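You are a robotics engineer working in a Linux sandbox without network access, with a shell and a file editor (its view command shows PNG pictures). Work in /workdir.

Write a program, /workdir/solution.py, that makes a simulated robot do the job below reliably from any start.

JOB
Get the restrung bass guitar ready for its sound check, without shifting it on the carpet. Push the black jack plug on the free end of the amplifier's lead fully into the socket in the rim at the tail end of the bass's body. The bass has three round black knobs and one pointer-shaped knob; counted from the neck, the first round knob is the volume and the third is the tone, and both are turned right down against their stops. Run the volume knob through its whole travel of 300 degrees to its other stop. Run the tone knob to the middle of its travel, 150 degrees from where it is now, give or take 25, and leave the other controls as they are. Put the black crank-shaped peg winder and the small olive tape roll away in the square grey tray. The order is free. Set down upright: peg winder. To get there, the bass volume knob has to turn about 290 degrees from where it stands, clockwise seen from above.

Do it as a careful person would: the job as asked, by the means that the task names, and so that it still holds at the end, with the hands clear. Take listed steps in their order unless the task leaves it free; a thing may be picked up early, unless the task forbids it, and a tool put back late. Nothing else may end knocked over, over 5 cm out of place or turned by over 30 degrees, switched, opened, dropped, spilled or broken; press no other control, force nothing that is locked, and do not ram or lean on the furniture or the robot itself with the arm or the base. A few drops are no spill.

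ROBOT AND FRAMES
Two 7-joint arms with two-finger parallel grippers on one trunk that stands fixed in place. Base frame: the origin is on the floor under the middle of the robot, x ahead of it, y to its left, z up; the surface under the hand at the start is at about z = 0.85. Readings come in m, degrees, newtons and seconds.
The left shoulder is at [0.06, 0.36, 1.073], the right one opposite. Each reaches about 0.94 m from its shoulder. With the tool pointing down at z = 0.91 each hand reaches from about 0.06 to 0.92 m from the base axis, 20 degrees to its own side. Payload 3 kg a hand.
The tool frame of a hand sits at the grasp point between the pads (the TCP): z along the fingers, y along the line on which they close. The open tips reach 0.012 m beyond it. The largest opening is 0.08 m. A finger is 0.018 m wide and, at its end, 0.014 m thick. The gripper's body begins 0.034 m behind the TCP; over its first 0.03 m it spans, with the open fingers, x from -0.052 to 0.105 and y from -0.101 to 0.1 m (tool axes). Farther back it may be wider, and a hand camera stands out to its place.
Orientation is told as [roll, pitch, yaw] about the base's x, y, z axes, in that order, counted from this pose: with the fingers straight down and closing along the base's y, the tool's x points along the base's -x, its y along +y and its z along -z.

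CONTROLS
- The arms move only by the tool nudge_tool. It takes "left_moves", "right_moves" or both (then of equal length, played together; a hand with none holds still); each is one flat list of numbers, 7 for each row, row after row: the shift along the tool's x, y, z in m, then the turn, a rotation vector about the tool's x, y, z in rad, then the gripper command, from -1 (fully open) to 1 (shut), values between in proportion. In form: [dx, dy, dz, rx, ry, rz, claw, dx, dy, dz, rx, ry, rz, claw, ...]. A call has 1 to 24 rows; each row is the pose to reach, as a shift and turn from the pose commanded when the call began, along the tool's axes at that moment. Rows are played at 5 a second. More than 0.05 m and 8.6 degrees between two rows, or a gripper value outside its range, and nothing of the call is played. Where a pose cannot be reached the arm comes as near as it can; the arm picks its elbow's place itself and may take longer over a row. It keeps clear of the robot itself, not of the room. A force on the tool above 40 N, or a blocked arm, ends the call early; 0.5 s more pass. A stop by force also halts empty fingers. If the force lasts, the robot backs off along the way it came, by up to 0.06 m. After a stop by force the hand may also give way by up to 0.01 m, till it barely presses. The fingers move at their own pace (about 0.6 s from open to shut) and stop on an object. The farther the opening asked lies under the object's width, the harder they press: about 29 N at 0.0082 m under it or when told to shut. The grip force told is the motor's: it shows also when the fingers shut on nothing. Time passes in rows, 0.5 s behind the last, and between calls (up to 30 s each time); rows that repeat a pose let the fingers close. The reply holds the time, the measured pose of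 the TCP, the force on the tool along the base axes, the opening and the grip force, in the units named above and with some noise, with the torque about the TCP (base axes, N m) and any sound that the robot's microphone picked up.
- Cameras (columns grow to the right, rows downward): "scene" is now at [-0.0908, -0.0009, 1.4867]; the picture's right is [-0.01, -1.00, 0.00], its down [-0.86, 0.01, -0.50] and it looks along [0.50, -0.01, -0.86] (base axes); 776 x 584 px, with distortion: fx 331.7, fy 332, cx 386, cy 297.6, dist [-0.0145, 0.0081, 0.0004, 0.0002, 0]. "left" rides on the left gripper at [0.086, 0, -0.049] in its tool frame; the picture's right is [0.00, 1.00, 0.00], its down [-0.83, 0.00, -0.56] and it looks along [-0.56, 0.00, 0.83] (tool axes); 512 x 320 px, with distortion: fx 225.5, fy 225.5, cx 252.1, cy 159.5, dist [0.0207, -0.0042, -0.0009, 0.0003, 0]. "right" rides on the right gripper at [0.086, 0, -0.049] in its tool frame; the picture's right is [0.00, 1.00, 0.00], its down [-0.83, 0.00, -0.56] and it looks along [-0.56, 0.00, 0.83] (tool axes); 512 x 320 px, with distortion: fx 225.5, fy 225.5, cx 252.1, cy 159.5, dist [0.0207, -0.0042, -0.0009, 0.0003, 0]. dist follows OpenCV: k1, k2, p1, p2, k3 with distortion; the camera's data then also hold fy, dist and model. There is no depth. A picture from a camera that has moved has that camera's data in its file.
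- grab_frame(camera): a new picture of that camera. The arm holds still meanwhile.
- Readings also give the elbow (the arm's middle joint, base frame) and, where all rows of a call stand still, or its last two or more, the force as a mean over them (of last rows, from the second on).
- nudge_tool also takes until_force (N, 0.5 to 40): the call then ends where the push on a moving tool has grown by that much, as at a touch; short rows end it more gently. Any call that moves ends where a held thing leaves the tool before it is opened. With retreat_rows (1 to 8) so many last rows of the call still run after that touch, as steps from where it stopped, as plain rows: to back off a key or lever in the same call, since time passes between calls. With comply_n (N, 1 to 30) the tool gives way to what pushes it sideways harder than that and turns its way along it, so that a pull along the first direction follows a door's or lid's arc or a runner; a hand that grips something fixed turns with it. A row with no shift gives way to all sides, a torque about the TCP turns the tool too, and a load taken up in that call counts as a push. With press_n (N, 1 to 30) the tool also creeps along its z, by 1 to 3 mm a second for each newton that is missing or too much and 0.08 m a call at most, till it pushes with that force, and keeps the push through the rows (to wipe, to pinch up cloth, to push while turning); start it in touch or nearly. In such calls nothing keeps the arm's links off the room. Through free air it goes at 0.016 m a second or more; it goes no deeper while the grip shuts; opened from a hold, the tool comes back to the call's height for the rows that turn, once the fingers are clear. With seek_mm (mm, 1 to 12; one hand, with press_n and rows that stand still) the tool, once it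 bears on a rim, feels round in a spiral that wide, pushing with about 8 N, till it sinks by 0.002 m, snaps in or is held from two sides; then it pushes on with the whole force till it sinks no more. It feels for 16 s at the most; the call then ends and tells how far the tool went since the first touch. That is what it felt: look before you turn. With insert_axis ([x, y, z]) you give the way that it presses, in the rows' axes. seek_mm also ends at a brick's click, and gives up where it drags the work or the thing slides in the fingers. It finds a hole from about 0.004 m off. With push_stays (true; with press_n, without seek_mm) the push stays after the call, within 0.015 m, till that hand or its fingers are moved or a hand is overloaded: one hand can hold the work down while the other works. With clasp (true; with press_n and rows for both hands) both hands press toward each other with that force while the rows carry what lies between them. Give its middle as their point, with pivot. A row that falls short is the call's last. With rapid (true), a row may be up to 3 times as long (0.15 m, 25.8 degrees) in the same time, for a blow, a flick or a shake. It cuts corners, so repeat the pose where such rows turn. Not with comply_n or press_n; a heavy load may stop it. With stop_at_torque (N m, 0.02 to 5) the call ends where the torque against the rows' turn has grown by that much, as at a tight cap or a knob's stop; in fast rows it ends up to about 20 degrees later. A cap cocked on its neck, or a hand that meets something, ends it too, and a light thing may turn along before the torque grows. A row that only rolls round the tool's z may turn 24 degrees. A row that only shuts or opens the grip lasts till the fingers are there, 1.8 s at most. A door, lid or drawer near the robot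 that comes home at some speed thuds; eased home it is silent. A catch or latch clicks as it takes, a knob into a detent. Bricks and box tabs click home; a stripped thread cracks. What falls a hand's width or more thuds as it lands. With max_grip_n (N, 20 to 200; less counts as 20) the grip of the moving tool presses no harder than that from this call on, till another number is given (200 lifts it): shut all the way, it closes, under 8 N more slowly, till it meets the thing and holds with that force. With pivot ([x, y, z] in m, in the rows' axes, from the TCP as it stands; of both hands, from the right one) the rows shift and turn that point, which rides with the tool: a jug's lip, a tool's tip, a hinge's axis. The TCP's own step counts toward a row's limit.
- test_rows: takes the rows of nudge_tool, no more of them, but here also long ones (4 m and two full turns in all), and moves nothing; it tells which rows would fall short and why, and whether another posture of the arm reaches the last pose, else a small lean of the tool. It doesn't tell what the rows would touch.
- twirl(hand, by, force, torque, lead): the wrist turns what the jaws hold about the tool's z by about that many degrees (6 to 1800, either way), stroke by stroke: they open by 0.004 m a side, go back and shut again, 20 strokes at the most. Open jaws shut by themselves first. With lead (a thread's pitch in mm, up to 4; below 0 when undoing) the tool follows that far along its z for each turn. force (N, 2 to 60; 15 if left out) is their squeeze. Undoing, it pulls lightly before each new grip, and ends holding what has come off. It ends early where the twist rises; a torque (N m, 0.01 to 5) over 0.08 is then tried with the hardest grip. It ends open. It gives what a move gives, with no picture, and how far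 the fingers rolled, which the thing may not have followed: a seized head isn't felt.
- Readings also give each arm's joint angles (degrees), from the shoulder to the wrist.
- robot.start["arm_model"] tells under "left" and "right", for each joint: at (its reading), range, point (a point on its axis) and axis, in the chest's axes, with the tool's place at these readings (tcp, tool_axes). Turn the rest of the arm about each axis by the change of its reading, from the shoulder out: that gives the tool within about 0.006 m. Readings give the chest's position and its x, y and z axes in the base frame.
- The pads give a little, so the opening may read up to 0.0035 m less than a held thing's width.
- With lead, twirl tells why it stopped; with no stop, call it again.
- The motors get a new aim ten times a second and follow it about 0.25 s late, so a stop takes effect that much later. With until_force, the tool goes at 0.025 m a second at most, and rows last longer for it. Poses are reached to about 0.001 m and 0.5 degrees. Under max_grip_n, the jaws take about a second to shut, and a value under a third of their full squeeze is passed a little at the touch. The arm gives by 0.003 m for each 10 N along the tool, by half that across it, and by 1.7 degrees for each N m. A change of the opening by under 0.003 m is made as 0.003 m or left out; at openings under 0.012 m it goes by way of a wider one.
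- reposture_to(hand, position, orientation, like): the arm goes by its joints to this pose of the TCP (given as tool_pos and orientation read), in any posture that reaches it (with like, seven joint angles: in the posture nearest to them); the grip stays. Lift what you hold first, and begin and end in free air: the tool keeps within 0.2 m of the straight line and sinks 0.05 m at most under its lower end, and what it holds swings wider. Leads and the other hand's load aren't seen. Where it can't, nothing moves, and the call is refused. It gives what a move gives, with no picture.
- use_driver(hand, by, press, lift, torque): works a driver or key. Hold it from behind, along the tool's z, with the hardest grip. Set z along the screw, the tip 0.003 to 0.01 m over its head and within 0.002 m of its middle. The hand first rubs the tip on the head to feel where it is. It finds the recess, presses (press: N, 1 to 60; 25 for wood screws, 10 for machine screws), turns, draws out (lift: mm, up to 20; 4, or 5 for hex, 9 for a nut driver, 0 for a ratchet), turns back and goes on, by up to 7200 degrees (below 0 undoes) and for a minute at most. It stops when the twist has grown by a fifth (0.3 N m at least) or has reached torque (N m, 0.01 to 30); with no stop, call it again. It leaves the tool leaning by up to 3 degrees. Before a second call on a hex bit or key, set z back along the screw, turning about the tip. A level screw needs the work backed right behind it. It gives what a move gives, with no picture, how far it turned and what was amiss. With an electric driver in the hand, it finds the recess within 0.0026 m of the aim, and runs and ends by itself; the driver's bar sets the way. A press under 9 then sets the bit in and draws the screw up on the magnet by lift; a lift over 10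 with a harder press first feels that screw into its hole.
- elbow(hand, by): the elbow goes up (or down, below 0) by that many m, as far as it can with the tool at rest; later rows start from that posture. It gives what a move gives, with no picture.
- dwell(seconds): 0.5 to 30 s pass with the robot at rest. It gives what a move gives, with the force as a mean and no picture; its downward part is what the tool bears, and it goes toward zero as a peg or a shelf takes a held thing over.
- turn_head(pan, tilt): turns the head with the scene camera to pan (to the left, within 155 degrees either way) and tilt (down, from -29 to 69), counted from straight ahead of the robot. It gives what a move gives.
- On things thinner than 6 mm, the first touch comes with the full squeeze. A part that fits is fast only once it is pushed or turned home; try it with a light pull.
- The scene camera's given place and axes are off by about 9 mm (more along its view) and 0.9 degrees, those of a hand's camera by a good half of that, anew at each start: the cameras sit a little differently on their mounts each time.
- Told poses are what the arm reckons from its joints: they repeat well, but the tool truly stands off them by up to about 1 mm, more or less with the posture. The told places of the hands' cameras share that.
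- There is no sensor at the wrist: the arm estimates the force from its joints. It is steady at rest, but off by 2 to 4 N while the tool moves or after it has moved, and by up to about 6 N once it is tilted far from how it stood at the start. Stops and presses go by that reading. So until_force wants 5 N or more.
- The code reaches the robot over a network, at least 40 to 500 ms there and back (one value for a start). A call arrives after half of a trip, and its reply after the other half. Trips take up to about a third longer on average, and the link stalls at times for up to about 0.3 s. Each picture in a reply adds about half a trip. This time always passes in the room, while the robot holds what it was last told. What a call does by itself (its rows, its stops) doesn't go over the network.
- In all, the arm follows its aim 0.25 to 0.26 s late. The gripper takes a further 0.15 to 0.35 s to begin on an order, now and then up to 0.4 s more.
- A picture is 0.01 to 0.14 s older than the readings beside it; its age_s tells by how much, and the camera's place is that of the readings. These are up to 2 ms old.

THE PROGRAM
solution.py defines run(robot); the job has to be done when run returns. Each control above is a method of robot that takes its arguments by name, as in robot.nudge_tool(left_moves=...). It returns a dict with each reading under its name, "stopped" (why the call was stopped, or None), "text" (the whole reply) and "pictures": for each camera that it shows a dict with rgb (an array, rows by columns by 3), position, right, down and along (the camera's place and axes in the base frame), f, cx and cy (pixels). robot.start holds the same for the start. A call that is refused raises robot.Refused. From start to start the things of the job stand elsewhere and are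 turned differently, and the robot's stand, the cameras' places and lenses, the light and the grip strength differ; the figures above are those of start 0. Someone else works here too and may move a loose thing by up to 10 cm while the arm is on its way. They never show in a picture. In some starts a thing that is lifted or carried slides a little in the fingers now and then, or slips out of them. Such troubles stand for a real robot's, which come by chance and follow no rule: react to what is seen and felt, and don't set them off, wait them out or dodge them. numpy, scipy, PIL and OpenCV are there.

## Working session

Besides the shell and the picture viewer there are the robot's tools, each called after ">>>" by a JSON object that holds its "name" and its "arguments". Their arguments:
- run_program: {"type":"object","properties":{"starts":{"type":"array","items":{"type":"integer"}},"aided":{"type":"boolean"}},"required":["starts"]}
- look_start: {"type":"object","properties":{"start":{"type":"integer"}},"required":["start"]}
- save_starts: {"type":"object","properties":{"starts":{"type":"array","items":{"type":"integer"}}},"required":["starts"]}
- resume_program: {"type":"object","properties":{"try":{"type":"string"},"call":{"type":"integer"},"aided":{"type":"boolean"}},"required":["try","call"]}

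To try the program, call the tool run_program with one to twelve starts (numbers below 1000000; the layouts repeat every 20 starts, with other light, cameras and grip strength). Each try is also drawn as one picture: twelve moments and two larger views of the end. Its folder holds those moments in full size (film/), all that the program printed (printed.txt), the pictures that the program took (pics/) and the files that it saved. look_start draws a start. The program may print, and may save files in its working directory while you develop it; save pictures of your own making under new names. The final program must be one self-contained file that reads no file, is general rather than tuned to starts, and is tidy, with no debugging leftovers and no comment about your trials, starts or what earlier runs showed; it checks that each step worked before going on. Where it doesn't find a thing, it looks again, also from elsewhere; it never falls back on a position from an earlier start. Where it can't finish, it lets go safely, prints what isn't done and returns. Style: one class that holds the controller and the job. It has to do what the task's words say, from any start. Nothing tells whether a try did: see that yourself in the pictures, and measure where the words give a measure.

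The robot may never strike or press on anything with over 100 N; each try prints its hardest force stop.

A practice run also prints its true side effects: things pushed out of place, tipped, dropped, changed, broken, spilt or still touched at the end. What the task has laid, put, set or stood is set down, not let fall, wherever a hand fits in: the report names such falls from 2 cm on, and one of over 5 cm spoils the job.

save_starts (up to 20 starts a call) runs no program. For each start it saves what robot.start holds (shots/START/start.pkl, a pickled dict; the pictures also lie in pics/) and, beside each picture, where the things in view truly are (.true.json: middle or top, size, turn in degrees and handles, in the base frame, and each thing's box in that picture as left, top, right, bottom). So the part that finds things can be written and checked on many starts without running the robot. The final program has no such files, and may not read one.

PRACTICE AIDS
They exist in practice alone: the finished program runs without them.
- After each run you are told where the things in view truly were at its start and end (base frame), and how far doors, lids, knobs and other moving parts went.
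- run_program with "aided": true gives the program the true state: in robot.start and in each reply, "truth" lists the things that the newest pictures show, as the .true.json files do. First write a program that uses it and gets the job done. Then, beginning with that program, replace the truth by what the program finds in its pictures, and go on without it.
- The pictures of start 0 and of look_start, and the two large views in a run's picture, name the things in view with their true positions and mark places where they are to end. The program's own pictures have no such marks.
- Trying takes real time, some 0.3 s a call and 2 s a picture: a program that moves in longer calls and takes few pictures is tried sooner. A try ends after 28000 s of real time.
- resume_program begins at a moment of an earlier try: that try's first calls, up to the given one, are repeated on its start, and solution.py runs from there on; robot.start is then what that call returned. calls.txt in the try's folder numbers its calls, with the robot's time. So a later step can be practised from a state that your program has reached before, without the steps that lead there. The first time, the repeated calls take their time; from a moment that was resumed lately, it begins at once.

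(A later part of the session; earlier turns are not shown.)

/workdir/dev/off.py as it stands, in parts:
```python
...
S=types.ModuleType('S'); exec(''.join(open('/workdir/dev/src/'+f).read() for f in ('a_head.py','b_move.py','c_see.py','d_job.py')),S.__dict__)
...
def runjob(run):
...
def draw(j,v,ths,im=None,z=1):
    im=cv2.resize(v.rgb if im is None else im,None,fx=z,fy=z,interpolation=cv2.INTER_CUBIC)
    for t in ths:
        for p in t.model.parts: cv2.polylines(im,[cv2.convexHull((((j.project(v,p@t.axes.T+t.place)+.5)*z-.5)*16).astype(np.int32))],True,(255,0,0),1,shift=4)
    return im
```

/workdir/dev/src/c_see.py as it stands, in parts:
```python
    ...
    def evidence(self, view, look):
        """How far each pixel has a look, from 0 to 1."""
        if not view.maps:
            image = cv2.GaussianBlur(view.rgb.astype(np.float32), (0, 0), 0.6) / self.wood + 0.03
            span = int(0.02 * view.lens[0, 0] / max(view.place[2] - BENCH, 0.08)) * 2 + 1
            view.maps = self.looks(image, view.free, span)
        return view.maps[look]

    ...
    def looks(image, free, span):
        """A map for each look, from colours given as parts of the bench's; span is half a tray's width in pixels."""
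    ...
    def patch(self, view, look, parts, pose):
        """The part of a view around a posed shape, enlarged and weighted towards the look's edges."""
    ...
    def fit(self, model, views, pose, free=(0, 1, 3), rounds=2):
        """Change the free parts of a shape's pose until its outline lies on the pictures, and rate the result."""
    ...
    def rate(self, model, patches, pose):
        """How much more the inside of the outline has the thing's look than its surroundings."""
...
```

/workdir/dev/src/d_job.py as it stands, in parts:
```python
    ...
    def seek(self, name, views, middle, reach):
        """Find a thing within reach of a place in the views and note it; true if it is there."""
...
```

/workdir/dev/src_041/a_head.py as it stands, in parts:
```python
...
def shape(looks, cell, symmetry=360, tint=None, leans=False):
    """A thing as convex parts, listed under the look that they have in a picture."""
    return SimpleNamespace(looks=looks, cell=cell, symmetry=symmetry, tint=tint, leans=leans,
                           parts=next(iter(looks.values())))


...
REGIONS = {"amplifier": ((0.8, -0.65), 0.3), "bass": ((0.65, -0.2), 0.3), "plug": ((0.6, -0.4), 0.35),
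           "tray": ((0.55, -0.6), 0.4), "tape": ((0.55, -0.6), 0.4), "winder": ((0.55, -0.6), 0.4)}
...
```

```bash
cd /workdir/dev; sed -n 330,600p src/d_job.py; cat src/z_debug.py; cat build.sh
```

```text
    def read_knobs(self):
        """Look at the knobs from two sides: note where the bass is, and return each knob's place and index line."""
        for _ in range(3):
            if "bass" not in self.things:
                self.search("bass")
            bass = self.things["bass"]
            above = bass.place + bass.axes @ [-0.004, 0.042, 0.12]
            views = [self.look_from(above, facing(bass.yaw + yaw)) for yaw in (-25, 155)]
            rough = self.fit(KNOBS, views, bass.pose)
            caps = {name: self.fit(CAP, views, (*rough.place + rough.axes @ cap, 0), (0, 1, 2))
                    for name, cap in CAPS.items()}
            if min(cap.quality for cap in caps.values()) > GOOD_FIT:
                break
            self.search("bass")
        else:
            raise RuntimeError("the knobs are not to be seen")
        yaw = heading(caps["volume"].place - caps["tone"].place) - heading(CAPS["volume"])
        self.things["bass"] = self.posed(KNOBS, (*caps["tone"].place[:2], BENCH, yaw), rough.quality)
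        for cap in caps.values():
            cap.line = self.index_line(cap, views)
        return caps

    def index_line(self, cap, views):
        """The direction of the bright line that runs out from a knob's cap, in the bass's frame."""
        angles, radii = np.meshgrid(np.radians(np.arange(0, 360, 2)), np.linspace(0.009, 0.012, 4))
        ring = np.stack([radii * np.cos(angles), radii * np.sin(angles), np.full_like(radii, -0.0005)], -1)
        profile = 0
        for view in views:
            middle = self.fit(CAP, [view], (*cap.place, 0)).place
            blue = self.sample(view, view.rgb[..., 2].astype(np.float32), middle + ring @ self.bass_top().T)
            ridge = blue - np.maximum(np.roll(blue, 8, 1), np.roll(blue, -8, 1))
            profile += np.sort(ridge, 0)[:3].mean(0) / blue.max()
        return 2 * int(profile.argmax())

    def bass_top(self):
        """The axes of the bass's top, which slopes up towards the neck."""
        slope = np.degrees(np.arctan2(CAPS["volume"][2] - CAPS["tone"][2], CAPS["volume"][1]))
        return self.things["bass"].axes @ turned([slope, 0, 0])

    def roll(self, angle, pace, **options):
        """Turn the tool about its own axis, clockwise seen from above; return how far it got."""
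        before = self.pose()[1]
        rolls = np.radians(np.linspace(0, angle, int(abs(angle) / pace + 0.99) + 1)[1:])
        if self.nudge([(0, 0, 0, 0, 0, roll) for roll in rolls], **options):
            return angle
        return heading((before.T @ self.pose()[1])[:, 0])

    def turn_knob(self, cap, yaws, angle, to_stop):
        """Turn a knob clockwise by an angle, in strokes between two yaws of the hand.

        The last degrees before a stop go slowly, and a stop that is felt too early is tried again.
        """
        top = self.bass_top()
        seat = cap.place + 0.001 * top[:, 2]
        quick = max(angle - 18, 0) if to_stop else angle
        axes = top @ facing(yaws[0] if quick >= 0 else yaws[1])
        self.travel(seat + 0.03 * top[:, 2], axes)
        self.grip(KNOB_WIDTH + 0.009)
        if not self.lower((seat, axes)):
            raise RuntimeError("the fingers do not get round the knob")
        strokes, rolled = int(np.ceil(abs(quick) / (yaws[0] - yaws[1]))), 0
        for number in range(strokes + 3 * to_stop):
            if abs(rolled) > 0.5:
                self.roll(-rolled, 15)
            self.grip(0, max_grip_n=20)
            on_knob = self.gripping("knob")
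            if on_knob and number < strokes:
                rolled = self.roll(quick / strokes, 7.5)
            elif on_knob:
                rolled = self.roll(min(angle, 24) + 9, 1.5, stop_at_torque=0.25)
            angle -= rolled
            self.grip(KNOB_WIDTH + 0.009)
            if not on_knob or (number >= strokes and angle < 0):
                break
        self.go((seat + 0.03 * top[:, 2], self.pose()[1]), step=0.015)

    def set_knobs(self):
        """Turn the two knobs until their index lines show the travel asked for."""
        caps = self.read_knobs()
        zero = {name: cap.line for name, cap in caps.items()}
        tone, volume, at_stop = 0, 0, False
        for _ in range(5):
            if abs(tone - TONE_TURN) > 8:
                self.turn_knob(caps["tone"], (116, 41), TONE_TURN - tone, False)
            if not at_stop:
                self.turn_knob(caps["volume"], (140, 69), VOLUME_TURN - volume, True)
            caps, before = self.read_knobs(), volume
            tone, volume = ((zero[name] - caps[name].line + 30) % 360 - 30 for name in ("tone", "volume"))
            at_stop = volume >= VOLUME_TURN - 3 or VOLUME_TURN - 9 < volume <= before
            if abs(tone - TONE_TURN) <= 8 and at_stop:
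                return
        raise RuntimeError(f"the volume is turned by {volume} degrees and the tone by {tone}")

    # The plug

    def park_left(self):
        self.rise(BENCH + 0.16, "left")
        self.go((np.array([0.42, 0.3, 1.28]), facing(0)), hand="left")

    def hold_bass(self):
        """Press on the bare top of the body with the left hand, against the plug's push; true if it bears there."""
        bass = self.things["bass"]
        spot, axes = bass.place + bass.axes @ BARE_TOP + 0.012 * UP, facing(bass.yaw - 80)
        self.opening["left"] = 0
        if not self.go((spot + 0.1 * UP, axes), (spot + 0.015 * UP, axes), hand="left"):
            return False
        for _ in range(3):
            self.go((spot - 0.008 * UP, axes), hand="left", step=0.003, until_force=6)
            if self.pose("left")[0][2] < spot[2] + 0.004:
                break
        self.nudge(np.zeros((6, 6)), "left", press_n=20, comply_n=3, push_stays=True)
        return self.state["left_contact_force"][2] > 10

    def look_at_socket(self, first, second):
        """Where the socket should be, and two pictures of it, each given by a turn, a pitch and a height."""
        bass = self.things["bass"]
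        socket, yaw = bass.place + bass.axes @ SOCKET_PLACE, bass.yaw + SOCKET_YAW
        poses = [(socket + turned((yaw + turn) * UP) @ [-0.035, 0, height], facing(yaw + turn, pitch))
                 for turn, pitch, height in (first, second)]
        view = self.look_from(*poses[0])
        self.go(self.leant(*poses[1]))
        return socket, yaw, [view, self.snap()]

    def find_socket(self):
        """The socket's mouth, and axes whose x runs into it."""
        for offsets in ([(20, -5, 0.06), (-20, -12, 0.045)], [(0, -10, 0.07), (35, -10, 0.05)]):
            socket, yaw, views = self.look_at_socket(*offsets)
            ring = self.fit(SOCKET, views, (*socket, yaw), (0, 1))
            if ring.quality > GOOD_FIT:
                return ring.place, ring.axes @ turned([0, -SOCKET_RISE, 0])
            self.read_knobs()
        raise RuntimeError("the socket is not to be seen")

    def inspect_plug(self):
        """Look at the loose plug from opposite sides, which also sharpens the camera's calibration."""
        if "plug" not in self.things:
            self.search("plug")
        plug = self.things["plug"]
        yaw = wrapped(plug.yaw + 90 - 120, 180) + 120
        views = [self.look_from(plug.place + 0.11 * UP, facing(yaw - turn)) for turn in (0, 180)]
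        self.calibrate(views)
        if not self.seek("plug", views, plug.place, 0.12):
            self.search("plug")

    def take_plug(self):
        """Take the plug by its barrel; return the place of its tip in the tool frame, or None."""
        plug = self.things["plug"]
        grasp = plug.place + plug.axes @ [-0.0122, 0, 0.0137], facing(plug.yaw)
        plan = SimpleNamespace(path=self.approach(grasp, 0, 0.02), opening=0.028)
        if not self.take("plug", plan):
            return None
        plug, place = self.things["plug"], self.pose()[0]
        return np.array([-((plug.place - place) @ plug.axes)[0] - PIN_LENGTH, 0, place[2] - BENCH - BARREL_RADIUS])

    def way_in(self, tip, mouth, socket_axes):
        """The tool's poses with the plug's tip clear of the bass, just before the mouth, and in up to the catch."""
        way, axes = socket_axes[:, 0], socket_axes @ FINGERS_DOWN
        tips = [mouth - 0.03 * way + 0.008 * UP, mouth - 0.012 * way, mouth + (PIN_LENGTH - 0.006) * way]
        return [self.leant(place - axes @ tip, axes, way, place) for place in tips]

    def insert(self, clear, before, inside):
        """Carry the plug to the socket and slide its pin in; true if the pin has entered."""
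        def entered():
            return np.linalg.norm(self.pose()[0] - inside[0]) < 0.0125
        place, axes = self.pose()
        self.go((place + 0.02 * UP, axes), clear, before, step=0.02)
        if self.gripping("plug"):
            self.go(inside, step=0.004, until_force=8)
        if self.gripping("plug") and not entered():
            self.press_plug(10, 3, seek_mm=7)
        return self.gripping("plug") and entered()

    def push_home(self):
        """Push the plug past its catch while the left hand holds the bass; true if it snaps in or stands a pull."""
        home = False
        if self.hold_bass():
            self.press_plug(24, 14)
            home = "heard: snap" in self.state["text"]
            self.press_plug(2, 6)
            seat = self.pose()[0]
            if not home and not self.nudge([(0.001 * k, 0, 0, 0, 0, 0) for k in range(1, 9)], until_force=6):
                home = np.linalg.norm(self.pose()[0] - seat) < 0.0025 and self.press_plug(2, 8)
        self.park_left()
        return home

    def press_plug(self, force, rows, **options):
        return self.nudge(np.zeros((rows, 6)), press_n=force, insert_axis=[-1, 0, 0], **options)

    def lay_plug_down(self, rest, tip, way_in):
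        """Take the plug back the way it came and lay it where it lay at first, if it is still held."""
        if self.gripping("plug"):
            place, axes = self.pose()
            spot, level = rest.place + rest.axes @ [tip[0] + PIN_LENGTH, 0, BARREL_RADIUS + tip[2]], facing(rest.yaw)
            at_socket = np.linalg.norm(place - way_in[2][0]) < 0.035
            back = way_in[1::-1] if at_socket else [(place + 0.02 * UP, axes)]
            self.go(*back, (spot + 0.018 * UP, level), step=0.015)
            place, axes = self.pose()
            self.go((np.array([*place[:2], spot[2] - 0.001]), axes), step=0.003, until_force=7)
        place, axes = self.pose()
        self.let_go()
        self.things["plug"] = self.posed(PLUG, (*place[:2], BENCH, heading(-axes[:, 0])))

    def plug_is_home(self, mouth, socket_axes):
        """Whether the barrel stands out of the socket; the lead would draw a loose plug out."""
        barrel = mouth + np.linspace(-0.022, -0.01, 12)[None, :, None] * socket_axes[:, 0]
        views = self.look_at_socket((-50, 0, 0.06), (40, 0, 0.06))[2]
        return min(self.sample(view, self.evidence(view, "foreign"), barrel).mean() for view in views) > 0.6

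    def plug_in(self):
        rest = None
        for _ in range(8):
            self.inspect_plug()
            rest = rest or self.things["plug"]
            at_rest = np.linalg.norm(self.things["plug"].place - rest.place) < 0.02
            mouth, socket_axes = self.find_socket()
            tip = self.take_plug()
            if tip is None:
                continue
            way_in = self.way_in(tip, mouth, socket_axes)
            if (at_rest or tip[2] < 0.0095) and self.insert(*way_in) and self.push_home():
                self.let_go()
                if self.plug_is_home(mouth, socket_axes):
                    return
                self.things["plug"] = self.posed(PLUG, (*mouth[:2] - 0.05 * socket_axes[:2, 0], BENCH, rest.yaw))
            else:
                self.lay_plug_down(rest, tip, way_in)
        raise RuntimeError("the plug is not home in the socket")

    # The job

    def clear_hands(self):
        """Set down whatever is still held, and take both hands away from the bench."""
        if self.held:
            place, axes = self.pose()
            self.go((np.array([*place[:2], BENCH + 0.013]), axes), step=0.003, until_force=7)
            self.let_go()
        self.rise(CRUISE)
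        place, axes = self.pose()
        self.go(self.leant(np.array([*place[:2], BENCH + 0.25]), axes))
        self.park_left()

    def run(self):
        steps = (("looking over the bench", lambda: self.survey(SHAPES)),
                 ("putting the winder and the tape away", self.tidy), ("setting the knobs", self.set_knobs),
                 ("plugging the lead in", self.plug_in), ("taking the hands clear", self.clear_hands))
        self.park_left()
        for what, step in steps:
            try:
                step()
            except Exception as trouble:
                print(f"Not done: {what}: {trouble}")
                with suppress(self.robot.Refused):
                    self.clear_hands()


def run(robot):
    SoundCheck(robot).run()


# ---- development logging
import functools, time as _time
_LOGGED="carry_to_tray put_down seek still_there take stow search check grasps read_knobs turn_knob find_socket take_plug insert hold_bass stand_up push_home lay_plug_down plug_is_home plug_in_hand".split()
def _f(x):
    if isinstance(x, SimpleNamespace):
        d=vars(x)
        if 'quality' in d: return 'Thing(%s %.0f q%.2f c%.0f%s%s)'%(np.round(x.place,4).tolist(),x.yaw,x.quality,x.cover,' line %d'%x.line if 'line' in d else '',' LYING%d %s'%([x.model is m for m in FALLEN_WINDERS].index(True),np.round(x.pose[4:])) if x.model.leans else '')
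        if 'rgb' in d: return 'view'
        if 'path' in d: return 'Plan(%s)'%{k:np.round(v,3).tolist() for k,v in d.items() if k in('cost','pitch','yaw')}
        if 'pose' in d: return 'Spot(%.2f %s)'%(x.cost,np.round(x.pose[0],3).tolist())
        return 'ns'
    if isinstance(x,np.ndarray): return str(np.round(x,4).tolist()) if x.size<7 else 'arr'
    if isinstance(x,dict): return '{'+', '.join('%s:%s'%(k,_f(v)) for k,v in x.items())+'}'
    if isinstance(x,(list,tuple)): return '['+', '.join(_f(v) for v in x[:3])+']'
    return '%.4g'%x if isinstance(x,float) else str(x)
_watch=SoundCheck.watch
def _w(self,load):
    r=_watch(self,load); LOG.write('        slide %.4f\n'%load.slide); return r
SoundCheck.watch=_w
def _wrap(name):
    fn=getattr(SoundCheck,name)
    @functools.wraps(fn)
    def g(self,*a,**k):
        r=fn(self,*a,**k)
        LOG.write('%7.1f %s(%s) -> %s\n'%(self.state['clock'],name,_f(a[:1]) if name in('take','seek','still_there','stow','search','check','grasps','spots','turn_knob') else '',_f(r[:1] if name in('grasps','spots') else r))); 
        if name in('seek','still_there','take') and a[0] in self.things: LOG.write('           = %s\n'%_f(self.things[a[0]]))
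        LOG.flush(); return r
    setattr(SoundCheck,name,g)
for _n in _LOGGED:
    if hasattr(SoundCheck,_n): _wrap(_n)
class _Spy:
    def __init__(s,r): s.r=r; s.start=r.start; s.Refused=r.Refused; s.n=0
    def __getattr__(s,n):
        def f(**k):
            d=getattr(s.r,n)(**k); s.n+=1
            h='left' if 'left_moves' in k else 'right'
            o={a:b for a,b in k.items() if 'moves' not in a}
            extra=[l for l in d['text'].split('\n') if not l.startswith(('clock','left_','right_','chest','head pan','right joints allow','left joints allow'))] if n!='grab_frame' else []
            if n=='nudge_tool': LOG.write('   #%d %s %s %s F%s M%s gap %s %s %s\n'%(s.n,h[0],d[h+'_tool_pos'],d[h+'_orientation'],d[h+'_contact_force'],d[h+'_moment'][2],'%s J%d,%d,%d'%(d[h+'_finger_gap'],*d[h+'_joint angles'][:3]),o or '',' || '.join(extra)))
            else: LOG.write('   #%d %s %s\n'%(s.n,n,' || '.join(extra)[:150]))
            if 'truth' in d and n=='grab_frame':
                LOG.write('        truth '+'; '.join('%s %s %s %s'%(t['name'].split()[-2],t['centre'],t.get('yaw'),t.get('tilt')) for t in d['truth'] if t['name'] in('peg winder','olive masking tape roll','grey tray','black jack plug') and 'centre' in t)+'\n')
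            LOG.flush(); return d
        return f
def run(robot):
    global LOG
    LOG=open('log.txt','w')
    job=SoundCheck(_Spy(robot)); job.run(); LOG.write('END %s\n'%job.state['clock']); LOG.close()
#!/bin/bash
# build.sh [final | extra python appended to the dev build]
cd /workdir/dev/src
if [ "$1" = final ]; then cat a_head.py b_move.py c_see.py d_job.py > ../../solution.py; else cat a_head.py b_move.py c_see.py d_job.py z_debug.py > ../../solution.py; echo "$1" >> ../../solution.py; fi
python3 -m py_compile ../../solution.py
```

```bash
cd /workdir/dev; ./build.sh; cat row.py; cat t34.py; cat off.py; ls ../runs/041_start152/pics | head -100 | tr '\n' ' '; cat ../runs/041_start152/calls.txt | cut -c1-150 | sed -n 1,75p
```

```text
import cv2,numpy as np,glob,sys
def row(run,idx):
    fs=sorted(glob.glob(f'/workdir/runs/{run}/pics/*_right.png')); ims=[]
    for k in idx:
        f=fs[k]; im=cv2.resize(cv2.imread(f),(384,240)); cv2.putText(im,run[-3:]+' %d '%k+f.split('/')[-1][:3],(4,16),0,0.55,(0,0,255),2); ims.append(im)
    return ims
ims=[]
for a in sys.argv[1:]:
    r,i=a.split(':'); ims+=row(r,[int(x) for x in i.split(',')])
while len(ims)%4: ims.append(np.zeros_like(ims[0]))
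cv2.imwrite('/tmp/m.png',np.vstack([np.hstack(ims[i:i+4]) for i in range(0,len(ims),4)]))
from off import *
run='036_start138'; j=new(); fs=sorted(glob.glob(f'/workdir/runs/{run}/pics/*_right.png'))[1:]
sv=[j.add_view(load(f),0.08) for f in fs[:5]]; j.learn_wood(sv); j.calibrate(sv)
for n in S.SHAPES: print(n,j.seek(n,sv,*S.REGIONS[n]),j.things[n].pose.round(4),round(j.things[n].quality,2))
for k in ('051','056','080','085'):
    v=j.add_view(load(f'/workdir/runs/{run}/pics/{k}_right.png'),0.0264); ax=v.axes@_T if False else v.axes@np.array([[0, 1, 0], [-0.829, 0, -0.559], [-0.559, 0, 0.829]])
    t=j.fit(S.TAPE,[v],(*(v.tool-[0,0,0.016]),0),(0,1,2),3); z=j.fit(S.TAPE,[v],(*(v.tool-[0,0,0.016]),0),(2,),3)
    print(k,v.tool.round(4),'tape rel',((t.place-v.tool)*1000).round(1),round(t.quality,2),'z only',((z.place-v.tool)*1000).round(1),round(z.quality,2))
    if k in('056','085'):
        j.hide(v,(np.vstack(S.TAPE.parts)*1.15+z.place)); old=j.things['tray']; nw=j.fit(S.TRAY,[v],old.pose); print('   tray',nw.pose.round(4),round(nw.quality,2), 'old',round(old.quality,2))
        f=j.find([S.TRAY],[v],(*old.place[:2],S.BENCH),0.14,old); print('   find',f.pose.round(4),round(f.quality,2))
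import sys,time,importlib; sys.path.insert(0,'/workdir/dev'); sys.path.insert(0,'/workdir')
from ds import *
import types,numpy as np,cv2
S=types.ModuleType('S'); exec(''.join(open('/workdir/dev/src/'+f).read() for f in ('a_head.py','b_move.py','c_see.py','d_job.py')),S.__dict__)
def new():
    return S.SoundCheck(types.SimpleNamespace(start={'right_tool_pos':[0.55,-0.45,1.15],'right_orientation':[0,15,90],'right_finger_gap':0.08,'text':'','right_joint angles':[0]*7}))
_T=np.array([[0, 1, 0], [-0.829, 0, -0.559], [-0.559, 0, 0.829]])
def _add_view(j,p,gap,P=None):
    ax=np.transpose([p['right'],p['down'],p['along']])@_T; u,_,vt=np.linalg.svd(ax); ax=u@vt
    old=dict(j.state)
    j.state.update(right_tool_pos=np.array(p['position'])-ax@[0.086,0,-0.0485] if P is None else P,right_finger_gap=gap,
        right_orientation=S.Rotation.from_matrix(ax@S.FINGERS_DOWN).as_euler('xyz',degrees=True))
    v=j.view_of(p); j.state=old; return v
S.SoundCheck.add_view=_add_view
def off(s):
    T=truth(s); o=np.array(T['bass tone knob']['centre'])-[0.684,-0.187,0.898]; return (o/0.05).round()*0.05
def job(s,names='s0 s1 s2 s3'):
    j=new(); V={n:j.add_view(pic(s,n),0.08) for n in 's0 s1 s2 s3 k0 k1 j0 j1 p0 p1 w0 w1 t0 g0'.split()}
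    sv=[V[n] for n in names.split()]; j.calibrate(sv); j.learn_wood(sv[:4]); return j,V,sv
from geo import load
import glob,re
from mont import mont
def runjob(run):
    j=new(); fs=sorted(glob.glob(f'/workdir/runs/{run}/pics/*_right.png'))[1:]; gaps={}; g=0.08
    for l in open(f'/workdir/runs/{run}/log.txt'):
        m=re.match(r'\s+#(\d+) r (\[.*?\]) .* gap ([\d.]+)',l)
        if m: g=(float(m[3]),np.array(eval(m[2])))
        m=re.match(r'\s+#(\d+) grab',l)
        if m: gaps[int(m[1])]=g
    num=lambda f:int(f.split('/')[-1][:3])
    sv=[j.add_view(load(f),*g) for f,g in zip(fs[:5],gaps.values())]; j.learn_wood(sv); j.calibrate(sv)
    V={n:j.add_view(load(f),*g) for f,(n,g) in zip(fs,gaps.items())}
    return j,V,sv
def draw(j,v,ths,im=None,z=1):
    im=cv2.resize(v.rgb if im is None else im,None,fx=z,fy=z,interpolation=cv2.INTER_CUBIC)
    for t in ths:
        for p in t.model.parts: cv2.polylines(im,[cv2.convexHull((((j.project(v,p@t.axes.T+t.place)+.5)*z-.5)*16).astype(np.int32))],True,(255,0,0),1,shift=4)
    return im
000_left.json 000_left.png 000_right.json 000_right.png 000_scene.json 000_scene.png 003_right.json 003_right.png 006_right.json 006_right.png 009_right.json 009_right.png 011_right.json 011_right.png 014_right.json 014_right.png 018_right.json 018_right.png 021_right.json 021_right.png 026_right.json 026_right.png 029_right.json 029_right.png 037_right.json 037_right.png 039_right.json 039_right.png 043_right.json 043_right.png 045_right.json 045_right.png 048_right.json 048_right.png 052_right.json 052_right.png 054_right.json 054_right.png 058_right.json 058_right.png 060_right.json 060_right.png 064_right.json 064_right.png 067_right.json 067_right.png 069_right.json 069_right.png 073_right.json 073_right.png 076_right.json 076_right.png 078_right.json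 078_right.png 082_right.json 082_right.png 085_right.json 085_right.png 087_right.json 087_right.png 091_right.json 091_right.png 093_right.json 093_right.png 100_right.json 100_right.png 103_right.json 103_right.png 106_right.json 106_right.png 108_right.json 108_right.png 111_right.json 111_right.png 116_right.json 116_right.png 118_right.json 118_right.png 120_right.json 120_right.png 124_right.json 124_right.png 126_right.json 126_right.png 128_right.json 128_right.png 132_right.json 132_right.png 134_right.json 134_right.png 136_right.json 136_right.png 140_right.json 140_right.png 142_right.json 142_right.png 144_right.json 144_right.png 149_right.json 149_right.png 1 2.5 s nudge_tool
2 4.7 s nudge_tool
3 5.0 s grab_frame
4 7.2 s nudge_tool
5 7.5 s grab_frame
6 11.1 s nudge_tool
7 11.4 s grab_frame
8 14.6 s nudge_tool
9 14.9 s grab_frame
10 18.9 s nudge_tool
11 19.2 s grab_frame
12 26.2 s test_rows
13 29.9 s nudge_tool
14 30.3 s grab_frame
15 32.1 s nudge_tool
16 32.4 s grab_frame
17 34.4 s nudge_tool
18 36.2 s nudge_tool
19 37.9 s nudge_tool
20 38.2 s grab_frame
21 39.0 s test_rows
22 42.3 s nudge_tool
23 42.6 s grab_frame
24 46.5 s nudge_tool
25 48.2 s nudge_tool
26 49.6 s nudge_tool
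27 51.4 s nudge_tool
28 52.4 s nudge_tool
29 52.7 s grab_frame
30 56.0 s nudge_tool
31 56.3 s grab_frame
32 57.2 s test_rows
33 60.7 s nudge_tool
34 61.0 s grab_frame
35 63.8 s nudge_tool
36 64.1 s grab_frame
37 66.9 s nudge_tool
38 67.2 s grab_frame
39 69.3 s test_rows
40 74.5 s nudge_tool
41 74.8 s grab_frame
42 76.7 s nudge_tool
43 77.0 s grab_frame
44 79.0 s nudge_tool
45 80.7 s nudge_tool
46 81.0 s grab_frame
47 83.9 s nudge_tool
48 84.2 s grab_frame
49 86.1 s test_rows
50 88.5 s nudge_tool
51 88.9 s grab_frame
52 91.6 s nudge_tool
53 91.9 s grab_frame
54 94.7 s nudge_tool
55 95.1 s grab_frame
56 97.1 s test_rows
57 100.4 s nudge_tool
58 100.7 s grab_frame
59 103.0 s nudge_tool
60 103.3 s grab_frame
61 106.6 s nudge_tool
62 106.9 s grab_frame
63 108.5 s test_rows
64 111.9 s nudge_tool
65 112.2 s grab_frame
66 115.0 s nudge_tool
67 115.3 s grab_frame
68 118.1 s nudge_tool
69 118.4 s grab_frame
70 120.3 s test_rows
71 125.0 s nudge_tool
72 125.3 s grab_frame
73 126.9 s nudge_tool
74 127.2 s grab_frame
75 129.3 s nudge_tool
```

>>> {"name": "run_program", "arguments": {"starts": [152,147]}}

```text
start 152: the program ran to its end; ended at 404 s after 224 calls; force stops 0; side effects: none; picture: runs/042_start152/film.png
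truly, at the start (base frame, m): black jack plug middle [0.583, -0.3, 0.856], turned -90.0 degrees; bass guitar middle [0.567, 0.344, 0.911], turned 38.0 degrees; bass volume knob middle [0.675, -0.002, 0.904], turned to 0.0 degrees (shut 0.0, open 300.0); bass tone knob middle [0.684, -0.087, 0.898], turned to 0.0 degrees (shut 0.0, open 300.0); peg winder middle [0.443, -0.644, 0.887], turned 81.0 degrees; grey tray top [0.356, -0.457, 0.854], turned 69.0 degrees; olive masking tape roll middle [0.341, -0.716, 0.859], turned 162.0 degrees; silver jack plug middle [0.808, -0.476, 1.053], turned -90.0 degrees; bass boost knob middle [0.684, -0.045, 0.901], turned to 20.0 degrees (shut 0.0, open 300.0); amplifier volume knob middle [0.82, -0.522, 1.053], turned to 0.0 degrees (shut 0.0, open 300.0); filter pointer knob middle [0.668, -0.126, 0.894], turned to 135.0 degrees (shut 0.0, open 150.0); pickup selector switch middle [0.509, 0.232, 0.927], turned to 0.0 degrees (shut -22.0, open 22.0); amplifier power switch middle [0.819, -0.645, 1.052], turned to -22.0 degrees (shut -22.0, open 22.0); pot nut spanner middle [0.58, -0.475, 0.851], turned -88.0 degrees; orange guitar pick middle [0.628, -0.465, 0.851], turned -122.0 degrees; white guitar pick middle [0.628, -0.505, 0.851], turned -86.0 degrees
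truly, at the end (base frame, m): black jack plug middle [0.73, -0.157, 0.868], turned 38.0 degrees; bass guitar middle [0.567, 0.344, 0.911], turned 38.0 degrees; bass volume knob middle [0.675, -0.001, 0.904], turned to 300.0 degrees (shut 0.0, open 300.0); bass tone knob middle [0.684, -0.087, 0.898], turned to 150.1 degrees (shut 0.0, open 300.0); peg winder middle [0.443, -0.644, 0.887], turned 81.0 degrees; grey tray top [0.356, -0.457, 0.854], turned 69.0 degrees; olive masking tape roll middle [0.375, -0.464, 0.863], turned 140.0 degrees; filter pointer knob middle [0.668, -0.125, 0.894], turned to 135.0 degrees (shut 0.0, open 150.0); bass boost knob middle [0.684, -0.044, 0.901], turned to 20.0 degrees (shut 0.0, open 300.0); instrument lead middle [0.718, -0.305, 0.887]; contact cleaner can middle [0.929, -0.014, 0.907], turned -70.0 degrees; silver jack plug middle [0.808, -0.476, 1.053], turned -90.0 degrees; purple guitar pick middle [0.943, 0.107, 1.007], turned -90.0 degrees; copper desoldering braid middle [0.843, 0.071, 0.853]; green guitar pick middle [0.93, 0.134, 1.006], turned -70.0 degrees; black guitar pick middle [0.949, 0.125, 1.006], turned 110.0 degrees
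truly, parts that move: bass volume knob turns from 0 (shut) to 300 (open) degrees: 0 at the start, 0 to 300 on the way, 300 at the end; bass tone knob turns from 0 (shut) to 300 (open) degrees: 0 at the start, 0 to 150.1 on the way, 150.1 at the end; bass boost knob turns from 0 (shut) to 300 (open) degrees: 20 at the start, 20 to 20 on the way, 20 at the end; amplifier volume knob turns from 0 (shut) to 300 (open) degrees: 0 at the start, 0 to 0 on the way, 0 at the end; filter pointer knob turns from 0 (shut) to 150 (open) degrees: 135 at the start, 135 to 135 on the way, 135 at the end; pickup selector switch turns from -22 (shut) to 22 (open) degrees: 0 at the start, 0 to 0 on the way, 0 at the end; amplifier power switch turns from -22 (shut) to 22 (open) degrees: -22 at the start, -22 to -22 on the way, -22 at the end; preamp switch turns from -22 (shut) to 22 (open) degrees: 22 at the start, 22 to 22 on the way, 22 at the end
Not done: putting the winder and the tape away: the winder and the tape are not both in the tray

start 147: the program ran to its end; ended at 233 s after 133 calls; force stops 0; side effects: none; picture: runs/042_start147/film.png
truly, at the start (base frame, m): black jack plug middle [0.633, -0.4, 0.856], turned -90.0 degrees; bass guitar middle [0.617, 0.244, 0.911], turned 38.0 degrees; bass volume knob middle [0.725, -0.102, 0.904], turned to 0.0 degrees (shut 0.0, open 300.0); bass tone knob middle [0.734, -0.187, 0.898], turned to 0.0 degrees (shut 0.0, open 300.0); peg winder middle [0.526, -0.46, 0.887], turned -123.0 degrees; grey tray top [0.5, -0.775, 0.854], turned -170.0 degrees; olive masking tape roll middle [0.786, -0.748, 0.859], turned 141.0 degrees; pickup selector switch middle [0.558, 0.132, 0.927], turned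 to 0.0 degrees (shut -22.0, open 22.0); bass boost knob middle [0.734, -0.145, 0.901], turned to 20.0 degrees (shut 0.0, open 300.0)
truly, at the end (base frame, m): black jack plug middle [0.78, -0.257, 0.868], turned 38.0 degrees; bass guitar middle [0.617, 0.244, 0.911], turned 38.0 degrees; bass volume knob middle [0.724, -0.101, 0.904], turned to 300.0 degrees (shut 0.0, open 300.0); bass tone knob middle [0.734, -0.187, 0.898], turned to 151.0 degrees (shut 0.0, open 300.0); peg winder middle [0.487, -0.759, 0.891], turned -170.0 degrees; filter pointer knob middle [0.717, -0.225, 0.894], turned to 135.0 degrees (shut 0.0, open 150.0); bass boost knob middle [0.734, -0.144, 0.901], turned to 20.0 degrees (shut 0.0, open 300.0); instrument lead middle [0.767, -0.406, 0.887]; contact cleaner can middle [0.979, -0.114, 0.907], turned -70.0 degrees; silver jack plug middle [0.858, -0.576, 1.053], turned -90.0 degrees; purple guitar pick middle [0.993, 0.007, 1.007], turned -90.0 degrees; copper desoldering braid middle [0.893, -0.029, 0.853]; black guitar pick middle [0.999, 0.025, 1.006], turned 110.0 degrees; green guitar pick middle [0.98, 0.034, 1.006], turned -70.0 degrees; desoldering wick spool middle [0.974, -0.047, 0.867], turned 40.0 degrees; solder spool middle [0.886, 0.058, 0.874], turned -10.0 degrees
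truly, parts that move: bass volume knob turns from 0 (shut) to 300 (open) degrees: 0 at the start, 0 to 300 on the way, 300 at the end; bass tone knob turns from 0 (shut) to 300 (open) degrees: 0 at the start, 0 to 151 on the way, 151 at the end; pickup selector switch turns from -22 (shut) to 22 (open) degrees: 0 at the start, 0 to 0 on the way, 0 at the end; bass boost knob turns from 0 (shut) to 300 (open) degrees: 20 at the start, 20 to 20 on the way, 20 at the end; amplifier volume knob turns from 0 (shut) to 300 (open) degrees: 0 at the start, 0 to 0 on the way, 0 at the end; filter pointer knob turns from 0 (shut) to 150 (open) degrees: 135 at the start, 135 to 135 on the way, 135 at the end; preamp switch turns from -22 (shut) to 22 (open) degrees: 22 at the start, 22 to 22 on the way, 22 at the end
```

```bash
cd /workdir/dev; grep -v '^   #' ../runs/042_start152/log.txt | cut -c1-170 | sed -n 1,75p
```

```text
   18.9 seek([amplifier]) -> True
           = Thing([0.8302, -0.5661, 0.85] -0 q0.85 c6210)
   18.9 seek([bass]) -> True
           = Thing([0.6834, -0.0869, 0.85] 0 q0.83 c302)
   18.9 seek([plug]) -> True
           = Thing([0.5974, -0.3001, 0.85] 0 q0.79 c278)
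   18.9 seek([tray]) -> True
           = Thing([0.3556, -0.4564, 0.85] 69 q0.94 c4308)
   18.9 seek([tape]) -> True
           = Thing([0.3409, -0.7147, 0.85] 0 q0.73 c115)
   18.9 seek([winder]) -> True
           = Thing([0.4447, -0.6286, 0.85] 81 q0.81 c262)
   18.9 grasps([tape]) -> [Plan({'cost': 0.649, 'pitch': 0, 'yaw': 0.0})]
   18.9 grasps([winder]) -> [Plan({'cost': 0.0, 'pitch': 0, 'yaw': 350.884})]
   29.4 still_there([tape]) -> True
           = Thing([0.3396, -0.7155, 0.85] 0 q0.95 c312)
   35.7 take([tape]) -> True
           = Thing([0.3396, -0.7155, 0.85] 0 q0.95 c312)
        slide 0.0000
        slide 0.0000
   41.5 carry_to_tray() -> True
   48.5 put_down() -> None
   48.5 stow([tape]) -> None
   54.5 seek([tray]) -> True
           = Thing([0.3556, -0.4568, 0.85] 69 q0.94 c7453)
   54.5 seek([tape]) -> True
           = Thing([0.3744, -0.4636, 0.854] -21 q0.79 c362)
   54.5 search([tape]) -> None
   54.5 grasps([winder]) -> [Plan({'cost': 1.721, 'pitch': 24, 'yaw': 350.884})]
   58.8 seek([winder]) -> True
           = Thing([0.4684, -0.7812, 0.85] -84 q0.77 c297 LYING3 [0. 0.])
   58.8 still_there([winder]) -> False
           = Thing([0.4684, -0.7812, 0.85] -84 q0.77 c297 LYING3 [0. 0.])
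   58.8 take([winder]) -> False
           = Thing([0.4684, -0.7812, 0.85] -84 q0.77 c297 LYING3 [0. 0.])
   58.8 stow([winder]) -> None
   64.9 seek([winder]) -> True
           = Thing([0.4405, -0.6533, 0.8517] 76 q0.83 c553 LYING2 [-6.  1.])
   64.9 search([winder]) -> None
   72.2 still_there([winder]) -> True
           = Thing([0.4414, -0.6547, 0.8517] 80 q0.81 c467 LYING2 [-6.  1.])
   76.7 take([winder]) -> False
           = Thing([0.4414, -0.6547, 0.8517] 80 q0.81 c467 LYING2 [-6.  1.])
   76.7 stand_up() -> None
   81.5 seek([winder]) -> True
           = Thing([0.4446, -0.6289, 0.85] 81 q0.85 c1101)
   81.5 search([winder]) -> None
   81.5 grasps([winder]) -> [Plan({'cost': 1.721, 'pitch': 24, 'yaw': 350.557})]
   86.1 seek([winder]) -> True
           = Thing([0.4684, -0.7811, 0.85] -84 q0.77 c296 LYING3 [0. 0.])
   86.1 still_there([winder]) -> False
           = Thing([0.4684, -0.7811, 0.85] -84 q0.77 c296 LYING3 [0. 0.])
   86.1 take([winder]) -> False
           = Thing([0.4684, -0.7811, 0.85] -84 q0.77 c296 LYING3 [0. 0.])
   86.1 stow([winder]) -> None
   92.3 seek([winder]) -> True
           = Thing([0.4408, -0.6525, 0.85] 75 q0.82 c545 LYING2 [-7.  0.])
   92.3 search([winder]) -> None
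   97.0 seek([winder]) -> True
           = Thing([0.4439, -0.6283, 0.85] 81 q0.82 c830)
   97.0 still_there([winder]) -> False
           = Thing([0.4439, -0.6283, 0.85] 81 q0.82 c830)
   97.0 take([winder]) -> False
           = Thing([0.4439, -0.6283, 0.85] 81 q0.82 c830)
   97.0 stand_up() -> None
  102.5 seek([winder]) -> True
           = Thing([0.4445, -0.6286, 0.85] 81 q0.82 c1094)
  102.5 search([winder]) -> None
  102.5 grasps([winder]) -> [Plan({'cost': 1.721, 'pitch': 24, 'yaw': 351.211})]
  107.5 seek([winder]) -> True
           = Thing([0.4688, -0.7813, 0.85] -85 q0.76 c298 LYING3 [0. 0.])
  107.5 still_there([winder]) -> False
           = Thing([0.4688, -0.7813, 0.85] -85 q0.76 c298 LYING3 [0. 0.])
  107.5 take([winder]) -> False
           = Thing([0.4688, -0.7813, 0.85] -85 q0.76 c298 LYING3 [0. 0.])
```

```bash
cd /workdir/dev; grep -n 'grab' ../runs/042_start152/log.txt | sed -n 10,20p; cat > t37.py <<'E'
from off import *
j,V,sv=runjob('042_start152')
for n in S.SHAPES: j.seek(n,sv,*S.REGIONS[n])
old=j.things['winder']; print(old.pose,old.quality)
ks=list(V); print(ks)
v=V[ks[11]]
new=j.fit(old.model,[v],old.pose); print(new.pose,new.quality,new.cover)
ims=[draw(j,v,[old],z=2),draw(j,v,[new],z=2)]
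for look in ('glossy','black'):
    e=(j.evidence(v,look)*255).astype(np.uint8); ims.append(draw(j,v,[new],np.dstack([e]*3),z=2))
ims=[im[150:550,300:700] for im in ims]
cv2.imwrite('/tmp/m.png',np.hstack(ims)[...,::-1])
for look,parts in old.model.looks.items():
    p=j.patch(v,look,parts,new.pose); print(look,j.rate(S.shape({look:parts},0.003),[(v,parts,p)],new.pose))
E
python3 t37.py
```

```text
52:   #29 grab_frame 
54:   #31 grab_frame 
63:   #34 grab_frame 
72:   #36 grab_frame 
74:   #38 grab_frame 
80:   #41 grab_frame 
84:   #43 grab_frame 
90:   #46 grab_frame 
92:   #48 grab_frame 
99:   #51 grab_frame 
108:   #53 grab_frame 
[ 0.44470281 -0.62862313  0.85       80.55721513  0.          0.        ] 0.810854434967041
[3, 5, 7, 9, 11, 14, 16, 20, 23, 29, 31, 34, 36, 38, 41, 43, 46, 48, 51, 53, 55, 58, 60, 62, 65, 67, 69, 72, 74, 80, 82, 85, 87, 89, 92, 94, 96, 99, 101, 103, 106, 108, 110, 113, 115, 117, 121, 123, 125, 128, 130, 132, 136, 139, 185, 188, 190, 193, 196, 198, 201, 203, 219, 221]
[ 0.44456111 -0.62860287  0.85       83.17237519  0.          0.        ] 0.4143848717212677 121.29125595092773
glossy 0.5887553691864014
black 0.24001437425613403
```

View /tmp/m.png

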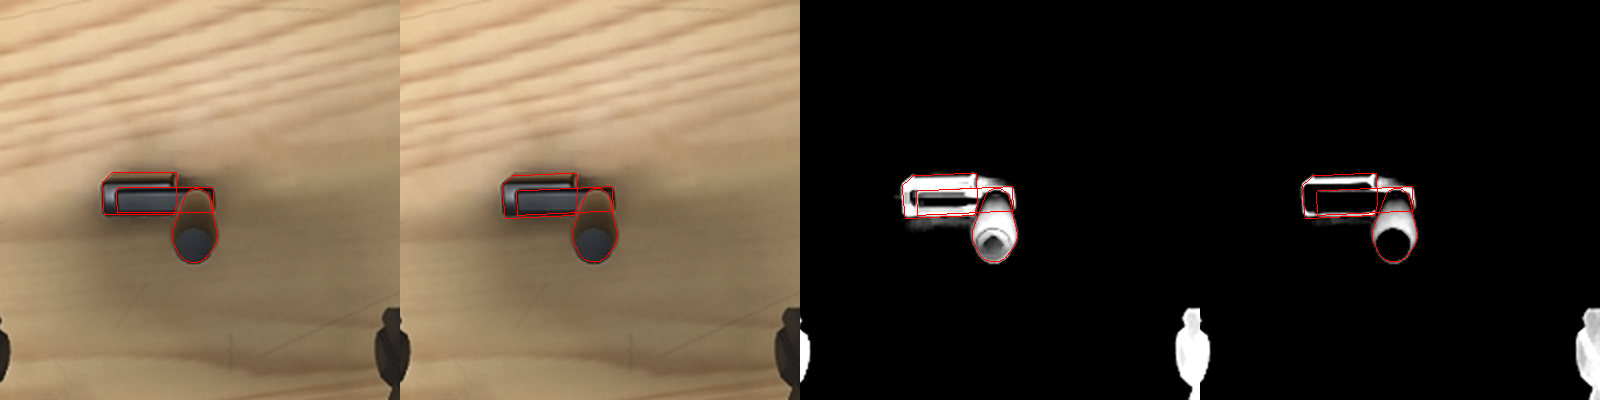

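```bash
cd /workdir/dev; python3 row.py 041_start147:14,15,16,17,18,19,20,21,22,23,24,25,26,27,28,29,30,31,32,33,34,35,36,37
```

```text
(no output)
```

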